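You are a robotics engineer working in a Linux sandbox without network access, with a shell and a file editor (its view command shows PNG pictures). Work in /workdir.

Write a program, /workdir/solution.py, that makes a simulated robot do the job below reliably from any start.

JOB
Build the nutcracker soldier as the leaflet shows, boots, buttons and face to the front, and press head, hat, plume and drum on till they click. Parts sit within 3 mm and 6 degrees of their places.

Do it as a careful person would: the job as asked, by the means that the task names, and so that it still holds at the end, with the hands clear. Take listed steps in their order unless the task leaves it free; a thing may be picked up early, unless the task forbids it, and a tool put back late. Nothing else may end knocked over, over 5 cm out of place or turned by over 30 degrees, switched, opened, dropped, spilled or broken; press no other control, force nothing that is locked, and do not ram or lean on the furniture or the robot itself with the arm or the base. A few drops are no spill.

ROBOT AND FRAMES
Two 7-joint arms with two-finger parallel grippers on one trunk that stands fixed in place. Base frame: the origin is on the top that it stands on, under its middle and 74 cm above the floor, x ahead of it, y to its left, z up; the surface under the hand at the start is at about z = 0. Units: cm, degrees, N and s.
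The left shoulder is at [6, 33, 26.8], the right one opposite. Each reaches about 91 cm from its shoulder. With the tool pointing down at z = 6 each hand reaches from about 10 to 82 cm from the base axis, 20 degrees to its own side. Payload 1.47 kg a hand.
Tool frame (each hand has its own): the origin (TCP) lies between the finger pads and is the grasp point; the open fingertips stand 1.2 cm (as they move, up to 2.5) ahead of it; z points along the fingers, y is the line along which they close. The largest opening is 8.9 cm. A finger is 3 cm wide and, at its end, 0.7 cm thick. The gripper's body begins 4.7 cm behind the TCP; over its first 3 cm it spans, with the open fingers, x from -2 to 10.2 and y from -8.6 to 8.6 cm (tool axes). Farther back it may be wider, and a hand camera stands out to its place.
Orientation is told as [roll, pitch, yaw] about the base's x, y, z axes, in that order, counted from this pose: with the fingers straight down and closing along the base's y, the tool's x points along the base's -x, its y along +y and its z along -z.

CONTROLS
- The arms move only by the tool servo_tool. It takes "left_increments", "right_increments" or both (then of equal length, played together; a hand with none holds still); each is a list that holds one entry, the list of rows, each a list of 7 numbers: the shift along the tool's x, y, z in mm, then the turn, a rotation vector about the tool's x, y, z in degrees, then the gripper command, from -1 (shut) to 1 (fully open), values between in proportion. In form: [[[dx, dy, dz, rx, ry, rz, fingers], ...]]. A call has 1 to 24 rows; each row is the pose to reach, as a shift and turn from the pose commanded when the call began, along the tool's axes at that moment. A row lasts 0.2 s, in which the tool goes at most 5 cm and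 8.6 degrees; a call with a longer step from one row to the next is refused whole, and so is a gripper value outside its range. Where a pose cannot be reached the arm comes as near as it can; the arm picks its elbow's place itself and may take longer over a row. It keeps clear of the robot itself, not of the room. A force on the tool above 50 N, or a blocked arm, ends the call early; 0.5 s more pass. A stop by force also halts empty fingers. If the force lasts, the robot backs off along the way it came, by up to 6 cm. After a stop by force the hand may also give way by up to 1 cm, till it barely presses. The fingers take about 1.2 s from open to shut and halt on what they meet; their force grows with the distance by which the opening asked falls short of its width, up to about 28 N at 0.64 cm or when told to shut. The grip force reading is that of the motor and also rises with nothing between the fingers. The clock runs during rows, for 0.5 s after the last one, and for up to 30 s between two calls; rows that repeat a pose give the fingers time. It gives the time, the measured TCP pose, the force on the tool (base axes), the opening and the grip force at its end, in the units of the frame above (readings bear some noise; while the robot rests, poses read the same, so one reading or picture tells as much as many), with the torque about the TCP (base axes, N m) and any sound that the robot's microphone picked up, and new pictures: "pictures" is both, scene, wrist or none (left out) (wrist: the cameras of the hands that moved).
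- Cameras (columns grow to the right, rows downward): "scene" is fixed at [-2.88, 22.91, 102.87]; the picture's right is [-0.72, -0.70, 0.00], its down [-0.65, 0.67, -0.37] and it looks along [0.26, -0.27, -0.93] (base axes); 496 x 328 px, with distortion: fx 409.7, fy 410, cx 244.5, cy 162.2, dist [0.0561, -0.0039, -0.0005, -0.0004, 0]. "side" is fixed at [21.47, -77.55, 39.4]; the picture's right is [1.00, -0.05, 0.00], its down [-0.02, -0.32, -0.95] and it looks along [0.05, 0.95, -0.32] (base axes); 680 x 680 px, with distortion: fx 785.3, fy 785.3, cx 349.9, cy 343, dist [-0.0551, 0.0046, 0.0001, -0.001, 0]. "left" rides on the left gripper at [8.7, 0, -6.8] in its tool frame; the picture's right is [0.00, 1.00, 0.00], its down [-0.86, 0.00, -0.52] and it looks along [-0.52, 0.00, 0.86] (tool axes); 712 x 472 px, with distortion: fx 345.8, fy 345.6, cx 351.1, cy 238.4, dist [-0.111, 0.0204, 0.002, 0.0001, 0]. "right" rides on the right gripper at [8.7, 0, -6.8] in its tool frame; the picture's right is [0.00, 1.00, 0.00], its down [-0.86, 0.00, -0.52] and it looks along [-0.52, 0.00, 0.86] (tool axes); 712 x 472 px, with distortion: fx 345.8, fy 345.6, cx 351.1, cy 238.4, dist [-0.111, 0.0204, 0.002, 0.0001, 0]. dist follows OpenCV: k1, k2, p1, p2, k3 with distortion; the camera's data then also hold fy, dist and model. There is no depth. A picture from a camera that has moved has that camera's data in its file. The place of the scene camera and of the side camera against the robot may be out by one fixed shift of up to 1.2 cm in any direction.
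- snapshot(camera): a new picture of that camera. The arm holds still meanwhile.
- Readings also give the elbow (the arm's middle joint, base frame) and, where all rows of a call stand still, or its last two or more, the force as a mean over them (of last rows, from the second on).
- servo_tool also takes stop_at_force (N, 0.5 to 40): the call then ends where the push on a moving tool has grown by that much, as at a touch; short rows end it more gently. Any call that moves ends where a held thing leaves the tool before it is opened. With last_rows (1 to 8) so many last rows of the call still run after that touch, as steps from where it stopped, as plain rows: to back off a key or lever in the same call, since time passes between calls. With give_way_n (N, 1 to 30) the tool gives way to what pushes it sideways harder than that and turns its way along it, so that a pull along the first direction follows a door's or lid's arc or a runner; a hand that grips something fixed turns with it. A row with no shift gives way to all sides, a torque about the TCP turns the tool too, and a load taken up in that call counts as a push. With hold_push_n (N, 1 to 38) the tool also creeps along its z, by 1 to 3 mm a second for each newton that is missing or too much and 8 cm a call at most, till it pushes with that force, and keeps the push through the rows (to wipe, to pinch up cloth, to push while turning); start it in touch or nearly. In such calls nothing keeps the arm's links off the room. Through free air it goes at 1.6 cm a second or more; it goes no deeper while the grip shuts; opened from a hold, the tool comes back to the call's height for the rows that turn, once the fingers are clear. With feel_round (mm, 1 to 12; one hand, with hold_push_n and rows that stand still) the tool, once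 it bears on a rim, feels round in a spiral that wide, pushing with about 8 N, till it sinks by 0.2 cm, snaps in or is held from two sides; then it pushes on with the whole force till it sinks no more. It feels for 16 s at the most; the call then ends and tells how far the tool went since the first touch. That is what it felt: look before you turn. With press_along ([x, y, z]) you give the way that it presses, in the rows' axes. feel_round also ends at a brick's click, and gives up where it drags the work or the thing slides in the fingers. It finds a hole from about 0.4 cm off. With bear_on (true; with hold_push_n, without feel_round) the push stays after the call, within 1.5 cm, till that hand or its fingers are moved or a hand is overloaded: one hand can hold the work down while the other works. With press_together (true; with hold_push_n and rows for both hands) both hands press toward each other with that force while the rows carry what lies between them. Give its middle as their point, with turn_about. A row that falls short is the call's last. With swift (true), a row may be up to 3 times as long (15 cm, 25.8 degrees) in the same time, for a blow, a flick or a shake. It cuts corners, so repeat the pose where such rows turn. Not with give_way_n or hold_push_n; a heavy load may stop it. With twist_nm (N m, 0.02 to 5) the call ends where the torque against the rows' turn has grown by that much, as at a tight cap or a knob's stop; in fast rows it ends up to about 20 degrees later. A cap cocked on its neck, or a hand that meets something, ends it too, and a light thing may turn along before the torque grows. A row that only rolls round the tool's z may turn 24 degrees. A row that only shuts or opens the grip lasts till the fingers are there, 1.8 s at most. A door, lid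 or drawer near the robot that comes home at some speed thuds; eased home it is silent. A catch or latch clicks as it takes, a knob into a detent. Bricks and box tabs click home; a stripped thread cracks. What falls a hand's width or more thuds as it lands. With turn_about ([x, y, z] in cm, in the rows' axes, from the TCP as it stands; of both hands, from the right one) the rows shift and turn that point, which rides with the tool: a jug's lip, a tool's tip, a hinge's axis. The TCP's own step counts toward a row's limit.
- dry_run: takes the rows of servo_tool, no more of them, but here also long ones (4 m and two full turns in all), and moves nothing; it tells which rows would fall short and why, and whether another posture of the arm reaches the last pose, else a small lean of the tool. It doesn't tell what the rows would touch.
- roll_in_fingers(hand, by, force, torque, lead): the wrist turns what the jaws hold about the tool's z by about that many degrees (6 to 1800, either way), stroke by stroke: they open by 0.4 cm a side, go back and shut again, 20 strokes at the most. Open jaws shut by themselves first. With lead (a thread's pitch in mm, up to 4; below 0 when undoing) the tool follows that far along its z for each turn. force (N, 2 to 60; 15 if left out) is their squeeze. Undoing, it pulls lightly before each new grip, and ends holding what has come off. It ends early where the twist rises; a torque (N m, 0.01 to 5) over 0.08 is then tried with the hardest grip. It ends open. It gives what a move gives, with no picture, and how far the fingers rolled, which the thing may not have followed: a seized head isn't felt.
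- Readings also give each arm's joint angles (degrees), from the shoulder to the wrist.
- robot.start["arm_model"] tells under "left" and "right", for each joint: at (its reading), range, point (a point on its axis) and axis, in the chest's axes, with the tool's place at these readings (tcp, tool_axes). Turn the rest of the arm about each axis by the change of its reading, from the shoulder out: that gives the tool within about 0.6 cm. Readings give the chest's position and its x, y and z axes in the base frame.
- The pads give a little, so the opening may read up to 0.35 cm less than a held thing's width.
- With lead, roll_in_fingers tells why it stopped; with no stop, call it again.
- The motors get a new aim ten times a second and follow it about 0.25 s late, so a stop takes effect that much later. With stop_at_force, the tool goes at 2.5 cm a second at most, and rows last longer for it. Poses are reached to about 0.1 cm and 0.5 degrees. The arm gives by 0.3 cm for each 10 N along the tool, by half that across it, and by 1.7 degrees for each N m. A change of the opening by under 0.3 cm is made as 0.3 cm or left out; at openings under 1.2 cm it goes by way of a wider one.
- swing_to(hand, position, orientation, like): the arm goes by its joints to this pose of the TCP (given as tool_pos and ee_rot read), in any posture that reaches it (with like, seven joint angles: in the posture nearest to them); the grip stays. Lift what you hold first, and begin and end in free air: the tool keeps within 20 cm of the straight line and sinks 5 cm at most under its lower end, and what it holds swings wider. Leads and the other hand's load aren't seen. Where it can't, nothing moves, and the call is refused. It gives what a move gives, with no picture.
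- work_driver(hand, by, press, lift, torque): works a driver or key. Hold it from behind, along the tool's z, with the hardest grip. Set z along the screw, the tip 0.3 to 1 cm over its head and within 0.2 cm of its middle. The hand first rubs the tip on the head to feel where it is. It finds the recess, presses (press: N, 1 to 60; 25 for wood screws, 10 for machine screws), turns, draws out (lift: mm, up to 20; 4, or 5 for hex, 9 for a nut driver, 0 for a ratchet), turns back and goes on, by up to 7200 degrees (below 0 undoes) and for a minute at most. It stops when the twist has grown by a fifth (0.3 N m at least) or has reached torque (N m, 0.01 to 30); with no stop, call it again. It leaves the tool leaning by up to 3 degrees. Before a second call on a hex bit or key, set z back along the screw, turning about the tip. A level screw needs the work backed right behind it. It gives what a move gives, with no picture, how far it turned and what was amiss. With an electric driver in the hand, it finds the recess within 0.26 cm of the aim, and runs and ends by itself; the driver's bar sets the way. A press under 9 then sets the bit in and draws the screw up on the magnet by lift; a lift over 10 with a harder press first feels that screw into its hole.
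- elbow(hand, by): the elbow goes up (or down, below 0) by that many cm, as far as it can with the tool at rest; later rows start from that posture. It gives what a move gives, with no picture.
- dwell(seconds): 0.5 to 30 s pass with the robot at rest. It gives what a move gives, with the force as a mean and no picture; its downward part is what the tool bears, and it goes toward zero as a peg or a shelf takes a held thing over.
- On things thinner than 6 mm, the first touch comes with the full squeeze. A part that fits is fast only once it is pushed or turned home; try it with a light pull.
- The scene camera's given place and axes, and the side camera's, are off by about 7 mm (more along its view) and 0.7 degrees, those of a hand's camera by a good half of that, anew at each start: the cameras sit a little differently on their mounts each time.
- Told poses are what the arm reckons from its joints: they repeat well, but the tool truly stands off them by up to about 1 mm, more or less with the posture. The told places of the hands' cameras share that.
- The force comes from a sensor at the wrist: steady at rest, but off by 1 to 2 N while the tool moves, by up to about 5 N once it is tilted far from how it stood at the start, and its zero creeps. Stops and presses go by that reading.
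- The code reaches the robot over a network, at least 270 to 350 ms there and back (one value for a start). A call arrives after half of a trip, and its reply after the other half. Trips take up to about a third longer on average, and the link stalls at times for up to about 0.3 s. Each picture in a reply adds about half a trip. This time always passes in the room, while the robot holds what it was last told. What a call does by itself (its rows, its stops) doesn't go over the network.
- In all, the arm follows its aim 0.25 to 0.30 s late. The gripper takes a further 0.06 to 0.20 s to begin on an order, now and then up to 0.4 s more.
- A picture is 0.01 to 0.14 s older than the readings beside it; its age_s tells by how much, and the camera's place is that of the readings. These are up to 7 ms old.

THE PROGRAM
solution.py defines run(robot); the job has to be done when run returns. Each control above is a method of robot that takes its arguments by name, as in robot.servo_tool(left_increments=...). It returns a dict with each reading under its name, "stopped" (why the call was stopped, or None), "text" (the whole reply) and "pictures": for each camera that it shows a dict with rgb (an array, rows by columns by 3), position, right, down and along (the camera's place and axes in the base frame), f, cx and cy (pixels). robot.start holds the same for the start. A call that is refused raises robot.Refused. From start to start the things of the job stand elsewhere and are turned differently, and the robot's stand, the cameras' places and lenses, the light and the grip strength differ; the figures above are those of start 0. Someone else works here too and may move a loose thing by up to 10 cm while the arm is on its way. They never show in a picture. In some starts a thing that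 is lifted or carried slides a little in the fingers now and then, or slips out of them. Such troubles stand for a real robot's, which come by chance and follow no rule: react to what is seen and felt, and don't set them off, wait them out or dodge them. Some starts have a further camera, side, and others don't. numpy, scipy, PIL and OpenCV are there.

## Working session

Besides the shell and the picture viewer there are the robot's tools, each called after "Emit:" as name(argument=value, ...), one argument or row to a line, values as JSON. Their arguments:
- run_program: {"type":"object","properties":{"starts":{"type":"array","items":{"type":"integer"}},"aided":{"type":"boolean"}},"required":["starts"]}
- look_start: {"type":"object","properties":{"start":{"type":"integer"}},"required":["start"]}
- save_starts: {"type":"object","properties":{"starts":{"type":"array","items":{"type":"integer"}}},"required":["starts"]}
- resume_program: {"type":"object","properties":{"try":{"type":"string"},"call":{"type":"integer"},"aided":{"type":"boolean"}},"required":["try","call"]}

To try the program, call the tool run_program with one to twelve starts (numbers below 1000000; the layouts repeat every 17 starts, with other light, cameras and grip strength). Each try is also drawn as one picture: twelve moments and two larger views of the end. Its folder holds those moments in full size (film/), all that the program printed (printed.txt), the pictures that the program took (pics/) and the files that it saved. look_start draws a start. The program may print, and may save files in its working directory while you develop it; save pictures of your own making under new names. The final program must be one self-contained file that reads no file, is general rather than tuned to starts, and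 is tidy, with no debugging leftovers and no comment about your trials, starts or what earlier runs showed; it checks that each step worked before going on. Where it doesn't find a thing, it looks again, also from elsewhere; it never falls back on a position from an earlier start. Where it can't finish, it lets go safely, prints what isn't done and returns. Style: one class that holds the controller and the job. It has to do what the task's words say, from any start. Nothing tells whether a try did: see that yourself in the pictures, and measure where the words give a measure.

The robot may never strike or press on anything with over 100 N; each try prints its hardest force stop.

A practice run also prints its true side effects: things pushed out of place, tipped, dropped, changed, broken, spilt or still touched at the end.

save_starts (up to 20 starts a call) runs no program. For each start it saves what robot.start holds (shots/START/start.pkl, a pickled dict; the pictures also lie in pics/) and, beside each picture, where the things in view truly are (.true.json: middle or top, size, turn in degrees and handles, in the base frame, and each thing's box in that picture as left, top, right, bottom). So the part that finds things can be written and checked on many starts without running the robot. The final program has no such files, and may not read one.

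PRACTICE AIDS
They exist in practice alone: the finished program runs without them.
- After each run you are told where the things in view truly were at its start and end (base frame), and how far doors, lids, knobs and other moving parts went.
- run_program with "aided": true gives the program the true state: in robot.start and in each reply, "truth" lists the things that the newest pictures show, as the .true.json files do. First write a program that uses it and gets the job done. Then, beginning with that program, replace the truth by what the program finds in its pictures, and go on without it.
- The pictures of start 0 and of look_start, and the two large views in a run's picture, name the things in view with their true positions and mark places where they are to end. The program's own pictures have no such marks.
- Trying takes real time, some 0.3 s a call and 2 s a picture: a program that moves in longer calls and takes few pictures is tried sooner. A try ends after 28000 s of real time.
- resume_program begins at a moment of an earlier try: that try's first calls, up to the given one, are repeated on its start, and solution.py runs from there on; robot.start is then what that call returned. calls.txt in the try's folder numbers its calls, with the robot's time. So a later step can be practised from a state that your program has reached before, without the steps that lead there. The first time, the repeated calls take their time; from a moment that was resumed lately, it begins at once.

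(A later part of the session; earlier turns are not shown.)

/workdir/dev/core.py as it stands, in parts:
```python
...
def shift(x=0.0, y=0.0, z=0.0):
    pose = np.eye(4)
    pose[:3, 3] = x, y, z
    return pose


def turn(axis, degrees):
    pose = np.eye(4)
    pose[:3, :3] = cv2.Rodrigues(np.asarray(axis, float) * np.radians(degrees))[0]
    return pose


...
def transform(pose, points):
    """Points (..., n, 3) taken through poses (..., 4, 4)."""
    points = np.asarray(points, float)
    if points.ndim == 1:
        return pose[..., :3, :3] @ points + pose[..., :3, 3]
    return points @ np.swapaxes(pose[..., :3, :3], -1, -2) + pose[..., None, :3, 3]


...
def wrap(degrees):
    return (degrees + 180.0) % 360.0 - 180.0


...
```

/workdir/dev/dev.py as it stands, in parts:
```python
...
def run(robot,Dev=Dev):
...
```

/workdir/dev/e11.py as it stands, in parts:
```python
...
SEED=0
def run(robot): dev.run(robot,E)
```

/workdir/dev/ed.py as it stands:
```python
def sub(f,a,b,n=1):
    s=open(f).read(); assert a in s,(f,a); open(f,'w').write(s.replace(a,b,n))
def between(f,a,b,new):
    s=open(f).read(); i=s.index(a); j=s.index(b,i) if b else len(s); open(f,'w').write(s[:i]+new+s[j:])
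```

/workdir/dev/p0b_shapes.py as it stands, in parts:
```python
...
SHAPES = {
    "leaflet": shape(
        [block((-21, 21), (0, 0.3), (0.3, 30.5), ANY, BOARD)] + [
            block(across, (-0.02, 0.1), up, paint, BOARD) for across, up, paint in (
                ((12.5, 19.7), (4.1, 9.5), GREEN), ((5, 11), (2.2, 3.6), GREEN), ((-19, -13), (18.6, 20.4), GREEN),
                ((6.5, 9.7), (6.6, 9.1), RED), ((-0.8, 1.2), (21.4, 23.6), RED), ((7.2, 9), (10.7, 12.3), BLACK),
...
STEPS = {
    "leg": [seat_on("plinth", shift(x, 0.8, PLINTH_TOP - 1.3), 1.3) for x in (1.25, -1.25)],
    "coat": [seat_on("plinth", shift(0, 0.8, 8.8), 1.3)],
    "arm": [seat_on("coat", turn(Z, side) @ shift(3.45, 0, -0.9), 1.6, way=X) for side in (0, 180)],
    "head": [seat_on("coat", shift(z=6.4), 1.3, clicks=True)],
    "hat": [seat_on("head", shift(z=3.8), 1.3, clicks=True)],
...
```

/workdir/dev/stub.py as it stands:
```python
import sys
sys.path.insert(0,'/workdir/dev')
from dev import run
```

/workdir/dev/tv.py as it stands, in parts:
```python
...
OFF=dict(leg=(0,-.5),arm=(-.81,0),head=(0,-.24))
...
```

Emit:
run_program(
  starts=[100,101,102,103,104,105,106,107,108,109],
)

```text
start 100: the program ran to its end; ended at 859 s after 273 calls; force stops 0; side effects: none; picture: runs/023_start100/film.png
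truly, at the start (base frame, cm): nutcracker plinth middle [44.2, 13.6, 1.6], turned 70.0 degrees; booted leg middle [15.2, 44.2, 1.1], turned -100.0 degrees; booted leg middle [34.3, 49.0, 4.8], turned 25.0 degrees; soldier coat middle [12.2, -0.4, 3.9], turned 75.0 degrees; soldier arm middle [28.7, 16.2, 3.7], turned 5.0 degrees; soldier arm middle [50.6, 25.9, 3.7], turned 162.0 degrees; gilt staff middle [48.8, 35.8, 8.3], turned -98.0 degrees; soldier head middle [31.1, -12.7, 1.9], turned -13.0 degrees; soldier hat middle [48.2, -4.2, 1.9], turned 110.0 degrees; hat plume middle [49.5, 41.7, 3.2], turned -98.0 degrees; toy drum middle [39.1, -10.7, 1.4], turned -60.0 degrees; art brush middle [44.0, 63.2, 12.6], turned -72.0 degrees; art brush middle [45.0, 63.8, 12.6], turned -40.0 degrees; art brush middle [45.5, 65.5, 12.6], turned 8.0 degrees; art brush middle [44.8, 66.5, 12.5], turned 5.0 degrees; drying rack middle [42.2, 39.7, 1.2], turned -98.0 degrees
truly, at the end (base frame, cm): nutcracker plinth middle [44.3, 13.5, 1.6], turned 70.0 degrees; booted leg middle [43.7, 12.4, 5.3], turned 71.0 degrees; booted leg middle [44.5, 14.8, 5.3], turned 71.0 degrees; soldier coat middle [43.6, 13.8, 12.7], turned 70.0 degrees; soldier arm middle [42.7, 11.2, 11.6], turned -109.0 degrees; soldier arm middle [44.6, 16.3, 11.6], turned 70.0 degrees; gilt staff middle [43.6, 7.9, 8.2], turned 142.0 degrees; soldier head middle [43.9, 13.7, 17.8], turned 71.0 degrees; soldier hat middle [43.6, 13.8, 20.9], turned -59.0 degrees; hat plume middle [43.6, 13.8, 23.6], turned 26.0 degrees; toy drum middle [48.4, 16.6, 3.2], turned 11.0 degrees
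The soldier is built.

start 101: the program ran to its end; ended at 1668 s after 568 calls; force stops 0; side effects: none; picture: runs/023_start101/film.png
truly, at the start (base frame, cm): nutcracker plinth middle [20.3, -2.7, 1.6], turned 157.0 degrees; booted leg middle [19.6, 13.9, 1.0], turned -1.0 degrees; booted leg middle [35.7, 35.7, 1.0], turned 161.0 degrees; soldier coat middle [11.7, 12.1, 3.9], turned -93.0 degrees; soldier arm middle [5.0, 14.3, 3.7], turned -119.0 degrees; soldier arm middle [48.1, 31.7, 3.7], turned 125.0 degrees; gilt staff middle [34.1, 21.1, 8.3], turned -98.0 degrees; soldier head middle [24.5, -14.8, 2.6], turned -125.0 degrees; soldier hat middle [35.3, -10.9, 1.9], turned -75.0 degrees; hat plume middle [34.8, 27.0, 3.2], turned -98.0 degrees; toy drum middle [19.5, -22.2, 1.4], turned -113.0 degrees; nutcracker leaflet middle [52.2, 5.2, 13.3], turned -84.0 degrees; drying rack middle [27.4, 24.9, 1.2], turned -98.0 degrees; art brush middle [34.0, 53.2, 12.6], turned -72.0 degrees; art brush middle [35.0, 53.8, 12.6], turned -40.0 degrees; art brush middle [35.5, 55.5, 12.6], turned 8.0 degrees
truly, at the end (base frame, cm): nutcracker plinth middle [20.3, -2.7, 1.6], turned 157.0 degrees; booted leg middle [19.1, -2.5, 5.3], turned 156.0 degrees; booted leg middle [21.4, -3.4, 5.3], turned 158.0 degrees; soldier coat middle [20.0, -3.4, 12.7], turned 159.0 degrees; soldier arm middle [17.6, -2.4, 11.6], turned 158.0 degrees; soldier arm middle [22.6, -4.4, 11.6], turned -20.0 degrees; gilt staff middle [25.9, -3.7, 8.2], turned 128.0 degrees; soldier head middle [20.1, -3.2, 17.8], turned 155.0 degrees; soldier hat middle [20.0, -3.4, 20.9], turned -30.0 degrees; hat plume middle [20.0, -3.4, 23.6], turned 170.0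 degrees; toy drum middle [17.4, 1.5, 3.2], turned -75.0 degrees
The soldier is built.

start 102: the program ran to its end; ended at 1438 s after 444 calls; force stops 0; side effects: none; picture: runs/023_start102/film.png
truly, at the start (base frame, cm): nutcracker plinth middle [27.9, 0.7, 1.6], turned -99.0 degrees; booted leg middle [27.8, 38.4, 1.1], turned 180.0 degrees; booted leg middle [21.4, 11.7, 4.8], turned -87.0 degrees; soldier coat middle [13.2, -0.2, 3.9], turned -19.0 degrees; soldier arm middle [4.2, 7.6, 3.7], turned 60.0 degrees; soldier arm middle [20.4, 35.2, 0.7], turned -81.0 degrees; gilt staff middle [28.7, 19.1, 8.3], turned -90.0 degrees; soldier head middle [18.4, -24.3, 2.6], turned -114.0 degrees; soldier hat middle [13.3, -13.8, 1.9], turned -120.0 degrees; hat plume middle [28.5, 25.0, 3.2], turned -90.0 degrees; toy drum middle [35.1, -27.6, 1.4], turned -72.0 degrees; nutcracker leaflet middle [50.3, 3.5, 13.3], turned -91.0 degrees; drying rack middle [21.5, 22.0, 1.2], turned -90.0 degrees; wood stain tin middle [26.5, -49.0, 5.9], turned -105.0 degrees; art brush middle [29.0, 48.2, 12.6], turned -72.0 degrees; art brush middle [30.0, 48.8, 12.6], turned -40.0 degrees
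truly, at the end (base frame, cm): nutcracker plinth middle [27.9, 0.9, 1.6], turned -98.0 degrees; booted leg middle [28.0, -0.4, 5.3], turned -99.0 degrees; booted leg middle [28.4, 2.1, 5.3], turned -99.0 degrees; soldier coat middle [28.7, 0.8, 12.7], turned -98.0 degrees; soldier arm middle [29.0, 3.5, 11.6], turned 84.0 degrees; soldier arm middle [28.4, -1.9, 11.6], turned -98.0 degrees; gilt staff middle [27.5, 6.6, 8.2], turned 21.0 degrees; soldier head middle [28.4, 0.8, 17.8], turned -97.0 degrees; soldier hat middle [28.7, 0.8, 20.9], turned 100.0 degrees; hat plume middle [28.7, 0.8, 23.6], turned -6.0 degrees; toy drum middle [24.6, -3.0, 3.2], turned 9.0 degrees
The soldier is built.

start 103: the program ran to its end; ended at 1072 s after 342 calls; force stops 0; side effects: none; picture: runs/023_start103/film.png
truly, at the start (base frame, cm): nutcracker plinth middle [38.7, -1.9, 1.6], turned -80.0 degrees; booted leg middle [46.2, 21.0, 1.1], turned 170.0 degrees; booted leg middle [18.6, 22.6, 4.8], turned -32.0 degrees; soldier coat middle [13.8, 5.1, 3.9], turned -91.0 degrees; soldier arm middle [21.7, 6.0, 3.7], turned 104.0 degrees; soldier arm middle [29.1, 38.7, 3.7], turned 48.0 degrees; gilt staff middle [42.2, 25.1, 8.3], turned -88.0 degrees; soldier head middle [25.3, -11.0, 1.9], turned -147.0 degrees; soldier hat middle [40.5, -14.4, 1.9], turned -161.0 degrees; hat plume middle [41.8, 30.9, 3.2], turned -88.0 degrees; toy drum middle [29.6, -22.5, 1.4], turned -117.0 degrees; nutcracker leaflet middle [57.6, 7.2, 13.3], turned -89.0 degrees; drying rack middle [34.9, 27.7, 1.2], turned -88.0 degrees; wood stain tin middle [36.5, -44.0, 5.9], turned -105.0 degrees; art brush middle [39.0, 53.2, 12.6], turned -72.0 degrees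; art brush middle [40.0, 53.8, 12.6], turned -40.0 degrees
truly, at the end (base frame, cm): nutcracker plinth middle [38.7, -1.9, 1.6], turned -80.0 degrees; booted leg middle [39.2, -3.0, 5.3], turned -80.0 degrees; booted leg middle [38.7, -0.6, 5.3], turned -80.0 degrees; soldier coat middle [39.5, -1.7, 12.7], turned -79.0 degrees; soldier arm middle [38.9, 1.0, 11.6], turned 101.0 degrees; soldier arm middle [40.0, -4.4, 11.6], turned -79.0 degrees; gilt staff middle [36.5, 3.4, 8.2], turned 175.0 degrees; soldier head middle [39.3, -1.8, 17.8], turned -78.0 degrees; soldier hat middle [39.5, -1.7, 20.9], turned 32.0 degrees; hat plume middle [39.5, -1.7, 23.6], turned 27.0 degrees; toy drum middle [36.7, -6.6, 3.2], turned -48.0 degrees
The soldier is built.

start 104: the program ran to its end; ended at 882 s after 283 calls; force stops 0; side effects: none; picture: runs/023_start104/film.png
truly, at the start (base frame, cm): nutcracker plinth middle [29.4, 5.1, 1.6], turned -149.0 degrees; booted leg middle [26.0, 45.7, 1.1], turned -149.0 degrees; booted leg middle [41.8, 41.3, 4.8], turned 42.0 degrees; soldier coat middle [23.9, -10.2, 3.9], turned -62.0 degrees; soldier arm middle [31.9, 18.0, 3.7], turned 148.0 degrees; soldier arm middle [37.7, 17.7, 3.7], turned 126.0 degrees; gilt staff middle [36.4, 28.6, 8.3], turned -82.0 degrees; soldier head middle [19.0, -18.7, 1.9], turned 132.0 degrees; soldier hat middle [34.8, -7.4, 1.9], turned -107.0 degrees; hat plume middle [35.4, 34.4, 3.2], turned -82.0 degrees; toy drum middle [39.5, -19.7, 1.4], turned -129.0 degrees; nutcracker leaflet middle [59.4, -0.8, 13.3], turned -87.0 degrees; art brush middle [39.0, 58.2, 12.6], turned -72.0 degrees; art brush middle [40.0, 58.8, 12.6], turned -40.0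 degrees; art brush middle [40.5, 60.5, 12.6], turned 8.0 degrees; art brush middle [39.8, 61.5, 12.5], turned 5.0 degrees
truly, at the end (base frame, cm): nutcracker plinth middle [29.5, 4.9, 1.6], turned -149.0 degrees; booted leg middle [30.7, 5.3, 5.3], turned -147.0 degrees; booted leg middle [28.6, 4.0, 5.3], turned -150.0 degrees; soldier coat middle [29.9, 4.2, 12.7], turned -149.0 degrees; soldier arm middle [27.6, 2.8, 11.6], turned -148.0 degrees; soldier arm middle [32.3, 5.5, 11.6], turned 31.0 degrees; gilt staff middle [33.6, 8.8, 8.2], turned 77.0 degrees; soldier head middle [29.8, 4.4, 17.8], turned -149.0 degrees; soldier hat middle [29.9, 4.2, 20.9], turned -75.0 degrees; hat plume middle [29.9, 4.2, 23.6], turned -149.0 degrees; toy drum middle [24.3, 5.0, 3.2], turned -7.0 degrees
The soldier is built.

start 105: the program ran to its end; ended at 998 s after 321 calls; force stops 0; side effects: none; picture: runs/023_start105/film.png
truly, at the start (base frame, cm): nutcracker plinth middle [34.3, 11.5, 1.6], turned 119.0 degrees; booted leg middle [45.9, 28.8, 1.1], turned -124.0 degrees; booted leg middle [29.0, 27.7, 4.8], turned 74.0 degrees; soldier coat middle [19.9, -18.1, 3.9], turned -44.0 degrees; soldier arm middle [46.7, 51.1, 3.7], turned 119.0 degrees; soldier arm middle [48.4, 45.0, 3.7], turned -19.0 degrees; gilt staff middle [41.8, 35.6, 8.3], turned -91.0 degrees; soldier head middle [25.2, -5.8, 1.9], turned 70.0 degrees; soldier hat middle [42.6, -3.8, 1.9], turned 138.0 degrees; hat plume middle [41.8, 41.5, 3.2], turned -91.0 degrees; toy drum middle [35.9, -16.7, 1.4], turned 6.0 degrees; nutcracker leaflet middle [64.1, 15.8, 13.3], turned -90.0 degrees; drying rack middle [34.7, 38.6, 1.2], turned -91.0 degrees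; wood stain tin middle [41.5, -34.0, 5.9], turned -105.0 degrees; art brush middle [44.0, 63.2, 12.6], turned -72.0 degrees; art brush middle [45.0, 63.8, 12.6], turned -40.0 degrees
truly, at the end (base frame, cm): nutcracker plinth middle [34.5, 11.3, 1.6], turned 120.0 degrees; booted leg middle [34.9, 10.1, 5.3], turned 119.0 degrees; booted leg middle [33.7, 12.3, 5.3], turned 120.0 degrees; soldier coat middle [33.9, 11.0, 12.7], turned 119.0 degrees; soldier arm middle [32.5, 13.4, 11.6], turned 119.0 degrees; soldier arm middle [35.1, 8.5, 11.6], turned -62.0 degrees; gilt staff middle [38.2, 7.2, 8.2], turned -60.0 degrees; soldier head middle [34.1, 11.1, 17.8], turned 120.0 degrees; soldier hat middle [33.9, 11.0, 20.9], turned -134.0 degrees; hat plume middle [33.9, 11.0, 23.6], turned -16.0 degrees; toy drum middle [34.8, 16.5, 3.2], turned 67.0 degrees
The soldier is built.

start 106: the program ran to its end; ended at 984 s after 316 calls; force stops 0; side effects: none; picture: runs/023_start106/film.png
truly, at the start (base frame, cm): nutcracker plinth middle [31.6, -3.6, 1.6], turned -79.0 degrees; booted leg middle [26.4, 11.3, 1.0], turned 36.0 degrees; booted leg middle [18.1, -10.6, 4.8], turned -72.0 degrees; soldier coat middle [5.6, -10.5, 3.9], turned 127.0 degrees; soldier arm middle [20.3, 35.3, 3.7], turned 57.0 degrees; soldier arm middle [11.2, 20.7, 3.7], turned -139.0 degrees; gilt staff middle [34.3, 21.2, 8.3], turned -85.0 degrees; soldier head middle [13.4, -21.9, 2.6], turned -58.0 degrees; soldier hat middle [29.8, -16.7, 1.9], turned -145.0 degrees; hat plume middle [33.7, 27.1, 3.2], turned -85.0 degrees; toy drum middle [26.1, -31.9, 1.4], turned -174.0 degrees; nutcracker leaflet middle [52.3, -3.5, 13.3], turned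 -98.0 degrees; drying rack middle [27.0, 23.5, 1.2], turned -85.0 degrees; art brush middle [34.0, 48.2, 12.6], turned -72.0 degrees; art brush middle [35.0, 48.8, 12.6], turned -40.0 degrees; art brush middle [35.5, 50.5, 12.6], turned 8.0 degrees
truly, at the end (base frame, cm): nutcracker plinth middle [31.5, -3.6, 1.6], turned -78.0 degrees; booted leg middle [31.5, -2.3, 5.3], turned -78.0 degrees; booted leg middle [32.0, -4.8, 5.3], turned -79.0 degrees; soldier coat middle [32.3, -3.4, 12.7], turned -79.0 degrees; soldier arm middle [32.7, -6.1, 11.6], turned -80.0 degrees; soldier arm middle [31.7, -0.7, 11.6], turned 101.0 degrees; gilt staff middle [29.3, 1.8, 8.2], turned 147.0 degrees; soldier head middle [32.0, -3.5, 17.8], turned -79.0 degrees; soldier hat middle [32.3, -3.4, 20.9], turned 30.0 degrees; hat plume middle [32.3, -3.4, 23.6], turned 179.0 degrees; toy drum middle [29.6, -8.3, 3.2], turned -72.0 degrees
The soldier is built.

start 107: the program ran to its end; ended at 1065 s after 323 calls; force stops 0; side effects: none; picture: runs/023_start107/film.png
truly, at the start (base frame, cm): nutcracker plinth middle [35.5, -1.6, 1.6], turned -51.0 degrees; booted leg middle [18.5, 26.1, 2.3], turned 108.0 degrees; booted leg middle [45.1, 18.5, 4.8], turned 63.0 degrees; soldier coat middle [31.8, -35.5, 3.9], turned -39.0 degrees; soldier arm middle [15.0, 4.2, 3.7], turned -111.0 degrees; soldier arm middle [17.7, 17.1, 3.7], turned -109.0 degrees; gilt staff middle [38.1, 22.3, 8.3], turned -90.0 degrees; soldier head middle [24.2, -16.5, 2.6], turned -78.0 degrees; soldier hat middle [21.1, -6.4, 1.9], turned -91.0 degrees; hat plume middle [38.2, 28.3, 3.2], turned -90.0 degrees; toy drum middle [36.0, -18.3, 1.4], turned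 -80.0 degrees; art brush middle [39.0, 48.2, 12.6], turned -72.0 degrees; art brush middle [40.0, 48.8, 12.6], turned -40.0 degrees; drying rack middle [31.1, 25.4, 1.2], turned -90.0 degrees; art brush middle [40.5, 50.5, 12.6], turned 8.0 degrees; art brush middle [39.8, 51.5, 12.5], turned 5.0 degrees
truly, at the end (base frame, cm): nutcracker plinth middle [35.6, -1.4, 1.6], turned -50.0 degrees; booted leg middle [36.6, -2.2, 5.3], turned -50.0 degrees; booted leg middle [35.0, -0.3, 5.3], turned -50.0 degrees; soldier coat middle [36.2, -0.9, 12.7], turned -51.0 degrees; soldier arm middle [37.9, -2.9, 11.6], turned -52.0 degrees; soldier arm middle [34.5, 1.3, 11.6], turned 128.0 degrees; gilt staff middle [31.1, 2.0, 8.2], turned -83.0 degrees; soldier head middle [36.0, -1.1, 17.8], turned -52.0 degrees; soldier hat middle [36.2, -0.9, 20.9], turned -98.0 degrees; hat plume middle [36.2, -0.9, 23.6], turned 85.0 degrees; toy drum middle [36.1, -6.5, 3.2], turned -57.0 degrees
The soldier is built.

start 108: the program ran to its end; ended at 1076 s after 344 calls; force stops 0; side effects: none; picture: runs/023_start108/film.png
truly, at the start (base frame, cm): nutcracker plinth middle [21.9, 6.6, 1.6], turned -43.0 degrees; booted leg middle [3.0, 10.1, 1.1], turned -59.0 degrees; booted leg middle [9.1, 22.6, 4.8], turned 51.0 degrees; soldier coat middle [-1.7, -13.6, 3.9], turned 137.0 degrees; soldier arm middle [39.3, 26.9, 3.7], turned -100.0 degrees; soldier arm middle [14.1, -10.5, 3.7], turned 150.0 degrees; gilt staff middle [30.7, 22.8, 8.3], turned -92.0 degrees; soldier head middle [16.8, -27.1, 1.9], turned -103.0 degrees; soldier hat middle [27.1, -7.2, 1.9], turned 5.0 degrees; hat plume middle [30.8, 28.7, 3.2], turned -92.0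 degrees; toy drum middle [25.8, -22.4, 1.4], turned -103.0 degrees; art brush middle [30.0, 48.8, 12.6], turned -40.0 degrees; art brush middle [29.0, 48.2, 12.6], turned -72.0 degrees; art brush middle [30.5, 50.5, 12.6], turned 8.0 degrees; art brush middle [29.8, 51.5, 12.5], turned 5.0 degrees; nutcracker leaflet middle [50.2, -0.8, 13.3], turned -89.0 degrees
truly, at the end (base frame, cm): nutcracker plinth middle [21.8, 6.8, 1.6], turned -43.0 degrees; booted leg middle [22.9, 6.1, 5.3], turned -45.0 degrees; booted leg middle [21.1, 7.8, 5.3], turned -42.0 degrees; soldier coat middle [22.4, 7.3, 12.7], turned -42.0 degrees; soldier arm middle [24.5, 5.6, 11.6], turned -40.0 degrees; soldier arm middle [20.4, 9.2, 11.6], turned 136.0 degrees; gilt staff middle [16.9, 9.7, 8.2], turned 108.0 degrees; soldier head middle [22.2, 7.1, 17.8], turned -42.0 degrees; soldier hat middle [22.4, 7.3, 20.9], turned 38.0 degrees; hat plume middle [22.4, 7.3, 23.6], turned -175.0 degrees; toy drum middle [23.1, 1.8, 3.2], turned 169.0 degrees
The soldier is built.

start 109: the program ran to its end; ended at 1288 s after 412 calls; force stops 0; side effects: none; picture: runs/023_start109/film.png
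truly, at the start (base frame, cm): nutcracker plinth middle [32.6, -1.9, 1.6], turned -59.0 degrees; booted leg middle [53.6, 24.4, 1.5], turned -86.0 degrees; booted leg middle [41.9, 12.5, 4.8], turned 40.0 degrees; soldier coat middle [11.5, -20.6, 3.9], turned 179.0 degrees; soldier arm middle [22.7, 13.2, 3.7], turned -65.0 degrees; soldier arm middle [19.9, 4.5, 3.7], turned -151.0 degrees; gilt staff middle [42.2, 24.7, 8.3], turned -81.0 degrees; soldier head middle [20.8, -21.1, 1.9], turned 167.0 degrees; soldier hat middle [42.6, -15.8, 1.9], turned -72.0 degrees; hat plume middle [41.1, 30.5, 3.2], turned -81.0 degrees; toy drum middle [34.4, -21.1, 1.4], turned 66.0 degrees; nutcracker leaflet middle [58.8, -4.6, 13.3], turned -91.0 degrees; drying rack middle [34.7, 26.4, 1.2], turned -81.0 degrees; art brush middle [39.0, 48.2, 12.6], turned -72.0 degrees; art brush middle [40.0, 48.8, 12.6], turned -40.0 degrees; art brush middle [40.5, 50.5, 12.6], turned 8.0 degrees
truly, at the end (base frame, cm): nutcracker plinth middle [32.6, -1.9, 1.6], turned -59.0 degrees; booted leg middle [33.5, -2.8, 5.3], turned -59.0 degrees; booted leg middle [32.2, -0.7, 5.3], turned -58.0 degrees; soldier coat middle [33.3, -1.5, 12.7], turned -58.0 degrees; soldier arm middle [31.9, 0.8, 11.6], turned 121.0 degrees; soldier arm middle [34.8, -3.7, 11.6], turned -59.0 degrees; gilt staff middle [28.9, 2.5, 8.2], turned 120.0 degrees; soldier head middle [33.1, -1.6, 17.8], turned -58.0 degrees; soldier hat middle [33.3, -1.5, 20.9], turned -86.0 degrees; hat plume middle [33.3, -1.5, 23.6], turned 151.0 degrees; toy drum middle [32.5, -7.0, 3.2], turned 97.0 degrees
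Not done: staff
```

```bash
cd /workdir; ls runs/023_start109 | head -20; ls runs/023_start109/pics | wc -l; ls runs/023_start109/film; cat dev/res.py; tail -5 runs/023_start109/calls.txt | cut -c1-300; cat runs/023_start109/printed.txt; df -h /workdir | tail -1; cp solution.py dev/final_023.py
```

```text
calls.txt
film
film.png
pics
printed.txt
solution.py
324
00_0s.png
01_40s.png
02_100s.png
03_152s.png
04_222s.png
05_307s.png
06_430s.png
07_595s.png
08_821s.png
09_959s.png
10_1123s.png
11_1288s.png
"""final truth of a run, judged in the plinth's frame"""
from rp import *
def judge(run):
    L=loadp(run); T={}
    for t,r in L[1:]:
        seen={}
        for q in r.get('truth') or []: seen.setdefault(kind_of(q['name']),[]).append(q)
        for k,v in seen.items():
            if k and len(v)>=(2 if k in('leg','arm') else 1): T[k]=v
    P=T['plinth'][0]; F=shift(*P['centre'][:2])@turn(Z,P['yaw']); G={'plinth':F}; out=[]
    for k,seats in STEPS.items():
        for s in seats:
            G[k]=g=G[s.base]@s.offset; c=transform(g,[*OFF.get(k,(0,0)),SHAPES[k].height/2])
            q=min(T[k],key=lambda q:np.linalg.norm(c-q['centre'])); d=F[:3,:3].T@(q['centre']-c)
            y=0 if SHAPES[k].turns_freely else wrap(q['yaw']-np.degrees(np.arctan2(g[1,0],g[0,0])))
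            if np.linalg.norm(d)>.17 or abs(y)>1.5 or q['tilt']>1: out.append('%s%s y%.0f t%.0f'%(k,np.round(d,1),y,q['tilt']))
    N=open(f'/workdir/runs/{run}/notes.txt').read()
    ev={w:N.count(w) for w in ('SLID','DROPPED','recover','put failed','take failed','gone','REFUSED','thud','snap') if N.count(w)}
    print(run,'n%d t%.0f'%(L[-1][1]['n'],[r['clock'] for _,r in L[1:] if 'clock' in r][-1]),ev,'; '.join(out))
if __name__=='__main__':
    for a in sys.argv[1:]:
        for f in sorted(glob.glob(f'/workdir/runs/{a}*')): judge(os.path.basename(f))
408 1272.1 s servo_tool
409 1276.2 s servo_tool
410 1279.3 s servo_tool
411 1284.3 s servo_tool
412 1288.1 s swing_to
Not done: staff
/dev/vda        252G   13G   69G  16% /
```

View /workdir/runs/023_start109/film.png

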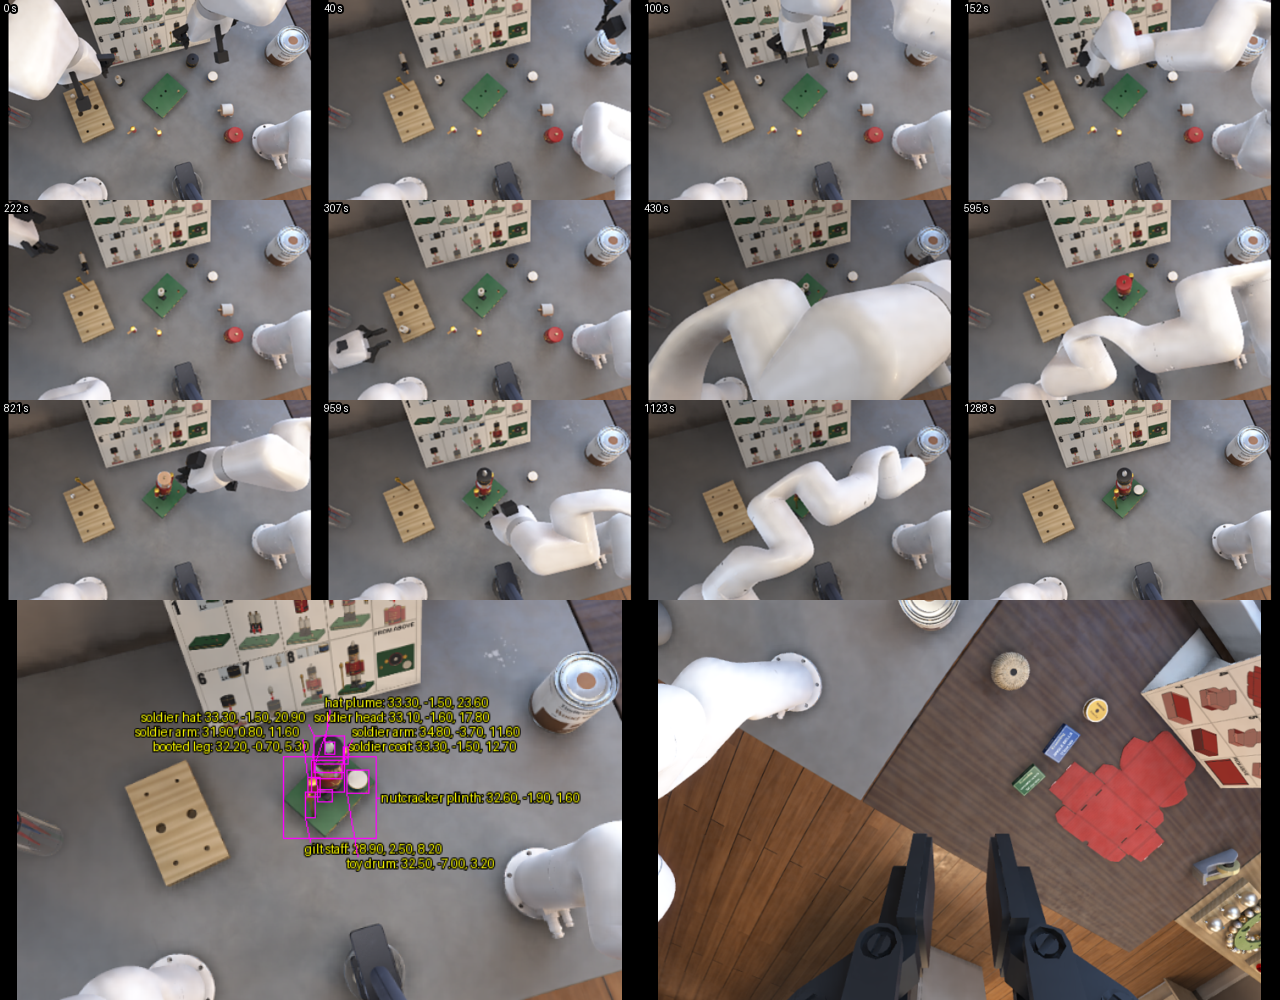

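```bash
cd /workdir/dev; grep -n "OFF *=" *.py | head -3; sed -n '/^STEPS/,/^$/p' p0b_shapes.py; cat > chk.py <<'EOF'
"""stdin lines: start px py pyaw | leg x y yaw | leg | coat | arm | arm | staff x y | head x y yaw | hat x y | plume x y | drum x y"""
from rp import *
for line in sys.stdin:
    if not line.strip(): continue
    f=[list(map(float,p.split())) for p in line.split('|')]
    names=['leg','leg','coat','arm','arm','staff','head','hat','plume','drum']; T={}
    for k,v in zip(names,f[1:]): T.setdefault(k,[]).append(v)
    F=shift(*f[0][1:3])@turn(Z,f[0][3]); G={'plinth':F}; out=[]
    for k,seats in STEPS.items():
        for s in seats:
            G[k]=g=G[s.base]@s.offset; c=transform(g,[*OFF.get(k,(0,0)),SHAPES[k].height/2])
            q=min(T[k],key=lambda q:np.linalg.norm(c[:2]-q[:2])); d=np.linalg.norm(q[:2]-c[:2])
            y=wrap(q[2]-np.degrees(np.arctan2(g[1,0],g[0,0]))) if len(q)>2 else 0
            out.append('%s %.2f%s'%(k,d,'/%.0f'%y if len(q)>2 else ''))
    print(int(f[0][0]),' '.join(out))
EOF
python chk.py <<'EOF'
100 44.3 13.5 70|43.7 12.4 71|44.5 14.8 71|43.6 13.8 70|42.7 11.2 -109|44.6 16.3 70|43.6 7.9|43.9 13.7 71|43.6 13.8|43.6 13.8|48.4 16.6
101 20.3 -2.7 157|19.1 -2.5 156|21.4 -3.4 158|20.0 -3.4 159|17.6 -2.4 158|22.6 -4.4 -20|25.9 -3.7|20.1 -3.2 155|20 -3.4|20 -3.4|17.4 1.5
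102 27.9 .9 -98|28 -.4 -99|28.4 2.1 -99|28.7 .8 -98|29 3.5 84|28.4 -1.9 -98|27.5 6.6|28.4 .8 -97|28.7 .8|28.7 .8|24.6 -3
103 38.7 -1.9 -80|39.2 -3 -80|38.7 -.6 -80|39.5 -1.7 -79|38.9 1 101|40 -4.4 -79|36.5 3.4|39.3 -1.8 -78|39.5 -1.7|39.5 -1.7|36.7 -6.6
104 29.5 4.9 -149|30.7 5.3 -147|28.6 4 -150|29.9 4.2 -149|27.6 2.8 -148|32.3 5.5 31|33.6 8.8|29.8 4.4 -149|29.9 4.2|29.9 4.2|24.3 5
105 34.5 11.3 120|34.9 10.1 119|33.7 12.3 120|33.9 11 119|32.5 13.4 119|35.1 8.5 -62|38.2 7.2|34.1 11.1 120|33.9 11|33.9 11|34.8 16.5
106 31.5 -3.6 -78|31.5 -2.3 -78|32 -4.8 -79|32.3 -3.4 -79|32.7 -6.1 -80|31.7 -.7 101|29.3 1.8|32 -3.5 -79|32.3 -3.4|32.3 -3.4|29.6 -8.3
107 35.6 -1.4 -50|36.6 -2.2 -50|35 -.3 -50|36.2 -.9 -51|37.9 -2.9 -52|34.5 1.3 128|31.1 2|36 -1.1 -52|36.2 -.9|36.2 -.9|36.1 -6.5
108 21.8 6.8 -43|22.9 6.1 -45|21.1 7.8 -42|22.4 7.3 -42|24.5 5.6 -40|20.4 9.2 136|16.9 9.7|22.2 7.1 -42|22.4 7.3|22.4 7.3|23.1 1.8
109 32.6 -1.9 -59|33.5 -2.8 -59|32.2 -.7 -58|33.3 -1.5 -58|31.9 .8 121|34.8 -3.7 -59|28.9 2.5|33.1 -1.6 -58|33.3 -1.5|33.3 -1.5|32.5 -7
EOF
```

```text
dims.py:6:OFF=dict(leg=(0,-.55),arm=(-.8,0),head=(0,-.3))
tv.py:4:OFF=dict(leg=(0,-.5),arm=(-.81,0),head=(0,-.24))
STEPS = {
    "leg": [seat_on("plinth", shift(x, 0.8, PLINTH_TOP - 1.3), 1.3) for x in (1.25, -1.25)],
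    "coat": [seat_on("plinth", shift(0, 0.8, 8.8), 1.3)],
    "arm": [seat_on("coat", turn(Z, side) @ shift(3.45, 0, -0.9), 1.6, way=X) for side in (0, 180)],
    "head": [seat_on("coat", shift(z=6.4), 1.3, clicks=True)],
    "hat": [seat_on("head", shift(z=3.8), 1.3, clicks=True)],
    "plume": [seat_on("hat", shift(z=2.6), 1.2, clicks=True)],
    "staff": [seat_on("plinth", shift(-5.6, -1.2, 0.42), 1.38)],
    "drum": [seat_on("plinth", shift(4.3, -2.8, PLINTH_TOP), 1.3, clicks=True)],
}

100 leg 0.06/1 leg 0.11/1 coat 0.06/0 arm 0.16/0 arm 0.11/1 head 0.13/1 hat 0.06 plume 0.06 staff 0.11 drum 0.02
101 leg 0.07/-1 leg 0.09/1 coat 0.04/2 arm 0.04/1 arm 0.19/3 head 0.02/-2 hat 0.04 plume 0.04 staff 0.09 drum 0.07
102 leg 0.03/-1 leg 0.03/-1 coat 0.01/0 arm 0.11/0 arm 0.11/2 head 0.06/1 hat 0.01 plume 0.01 staff 0.02 drum 0.08
103 leg 0.08/0 leg 0.08/0 coat 0.06/1 arm 0.07/1 arm 0.21/1 head 0.05/2 hat 0.06 plume 0.06 staff 0.05 drum 0.02
104 leg 0.02/-1 leg 0.03/2 coat 0.02/0 arm 0.07/1 arm 0.15/0 head 0.02/0 hat 0.02 plume 0.02 staff 0.08 drum 0.11
105 leg 0.11/0 leg 0.05/-1 coat 0.14/-1 arm 0.21/-1 arm 0.12/-2 head 0.12/0 hat 0.14 plume 0.14 staff 0.20 drum 0.08
106 leg 0.07/-1 leg 0.04/0 coat 0.04/-1 arm 0.16/-2 arm 0.16/-1 head 0.05/-1 hat 0.04 plume 0.04 staff 0.22 drum 0.10
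107 leg 0.05/0 leg 0.06/0 coat 0.02/-1 arm 0.01/-2 arm 0.16/-2 head 0.07/-2 hat 0.02 plume 0.02 staff 0.12 drum 0.12
108 leg 0.07/-2 leg 0.07/1 coat 0.10/1 arm 0.22/3 arm 0.02/-1 head 0.11/1 hat 0.10 plume 0.10 staff 0.04 drum 0.07
109 leg 0.02/0 leg 0.03/1 coat 0.02/1 arm 0.16/0 arm 0.04/0 head 0.02/1 hat 0.02 plume 0.02 staff 0.30 drum 0.09
```

```bash
cd /workdir/dev; python - <<'EOF'
from ed import *
sub('e11.py',"def run(robot): dev.run(robot,E)","def run(robot):\n    import os\n    dev.run(robot,E if int(os.getcwd().split('start')[-1])>=1000 else Dev)")
EOF
cat dev.py | head -60; sed 's/from dev import run/from e11 import run/' stub.py > ../solution.py
```

```text
from core import *
import pickle,time,sys,os,glob,traceback,warnings; warnings.simplefilter('ignore')
np.set_printoptions(precision=2,suppress=True,linewidth=220)
ALLSEATS=[s for v in STEPS.values() for s in v]
class Dev(Builder):
    def __init__(s,robot):
        super().__init__(robot); s.log=open('log.pkl','wb'); s.first=robot.start; pickle.dump(('start',{k:v for k,v in robot.start.items() if k!='pictures'}),s.log); s.tag='survey'; s.n=0; s.out=open('notes.txt','w'); s.t0=time.time()
    def note(s,*a):
        a=[x if not isinstance(x,tuple) else ' '.join(map(str,x)) for x in a]
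        print('%d %.0f'%(s.n,s.state['clock']),s.tag,*a,file=s.out,flush=True)
    def call(s,control,**a):
        s.n+=1
        try: r=super().call(control,**a)
        except s.robot.Refused as e: s.note('REFUSED',control,e,{k:np.round(v,1) for k,v in a.items() if k in('position','orientation','like')}); raise
        pickle.dump((s.tag,dict(r,n=s.n,args=(control,a),belief={k:(t.pose,t.hand) for k,t in s.things.items()},mount=dict(s.mount))),s.log); s.log.flush()
        if r.get('stopped'): s.note('STOP',r['stopped'][:70] if 'as was asked' not in r['stopped'] else 'touch')
        if r.get('heard'): s.note('HEARD',r['heard'])
        return r
    def recover(s):
        s.empty_hands()
        if s.lost_things():
            s.note('recover',[t.name for t in s.lost_things()]); super().recover(); s.note('still lost',[t.name for t in s.lost_things()])
        return not s.lost_things()
    def checkpoint(s,tag):
        s.tag=tag
        T={k:{a:(v if a!='seat' or v is None else [i for i,x in enumerate(ALLSEATS) if x is v][0]) for a,v in vars(t).items() if a not in('shape','views')} for k,t in s.things.items()}
        pickle.dump((T,s.mount,s.asked,s.aim),open('cp%d.pkl'%s.n,'wb'))
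    def restore(s,folder,n):
        T,s.mount,s.asked,s.aim=pickle.load(open(f'{folder}/cp{n}.pkl','rb')); s.n=n
        for k,t in T.items():
            vars(s.things[k]).update(t,studied=False)
            if t['seat'] is not None: s.things[k].seat=ALLSEATS[t['seat']]
def run(robot,Dev=Dev):
    resumed=robot.start['clock']>0
    if resumed:
        folder,n=open('/workdir/dev/resume.txt').read().split(); folder='/workdir/runs/'+folder; now=robot.start
        b=Dev(Record(start=pickle.load(open(folder+'/start.pkl','rb')))); b.robot=robot; b.state=now; b.restore(folder,int(n)); pickle.dump(b.first,open('start.pkl','wb'))
    else: b=Dev(robot); pickle.dump(robot.start,open('start.pkl','wb'))
    try:
        if not resumed: b.look_round()
        b.build(); b.finish()
    except Exception: print(traceback.format_exc()[-900:])
    finally:
        import resource; print('real %.0f cpu %.0f mem %.0f'%(time.time()-b.t0,time.process_time(),resource.getrusage(0).ru_maxrss/1e3))
```

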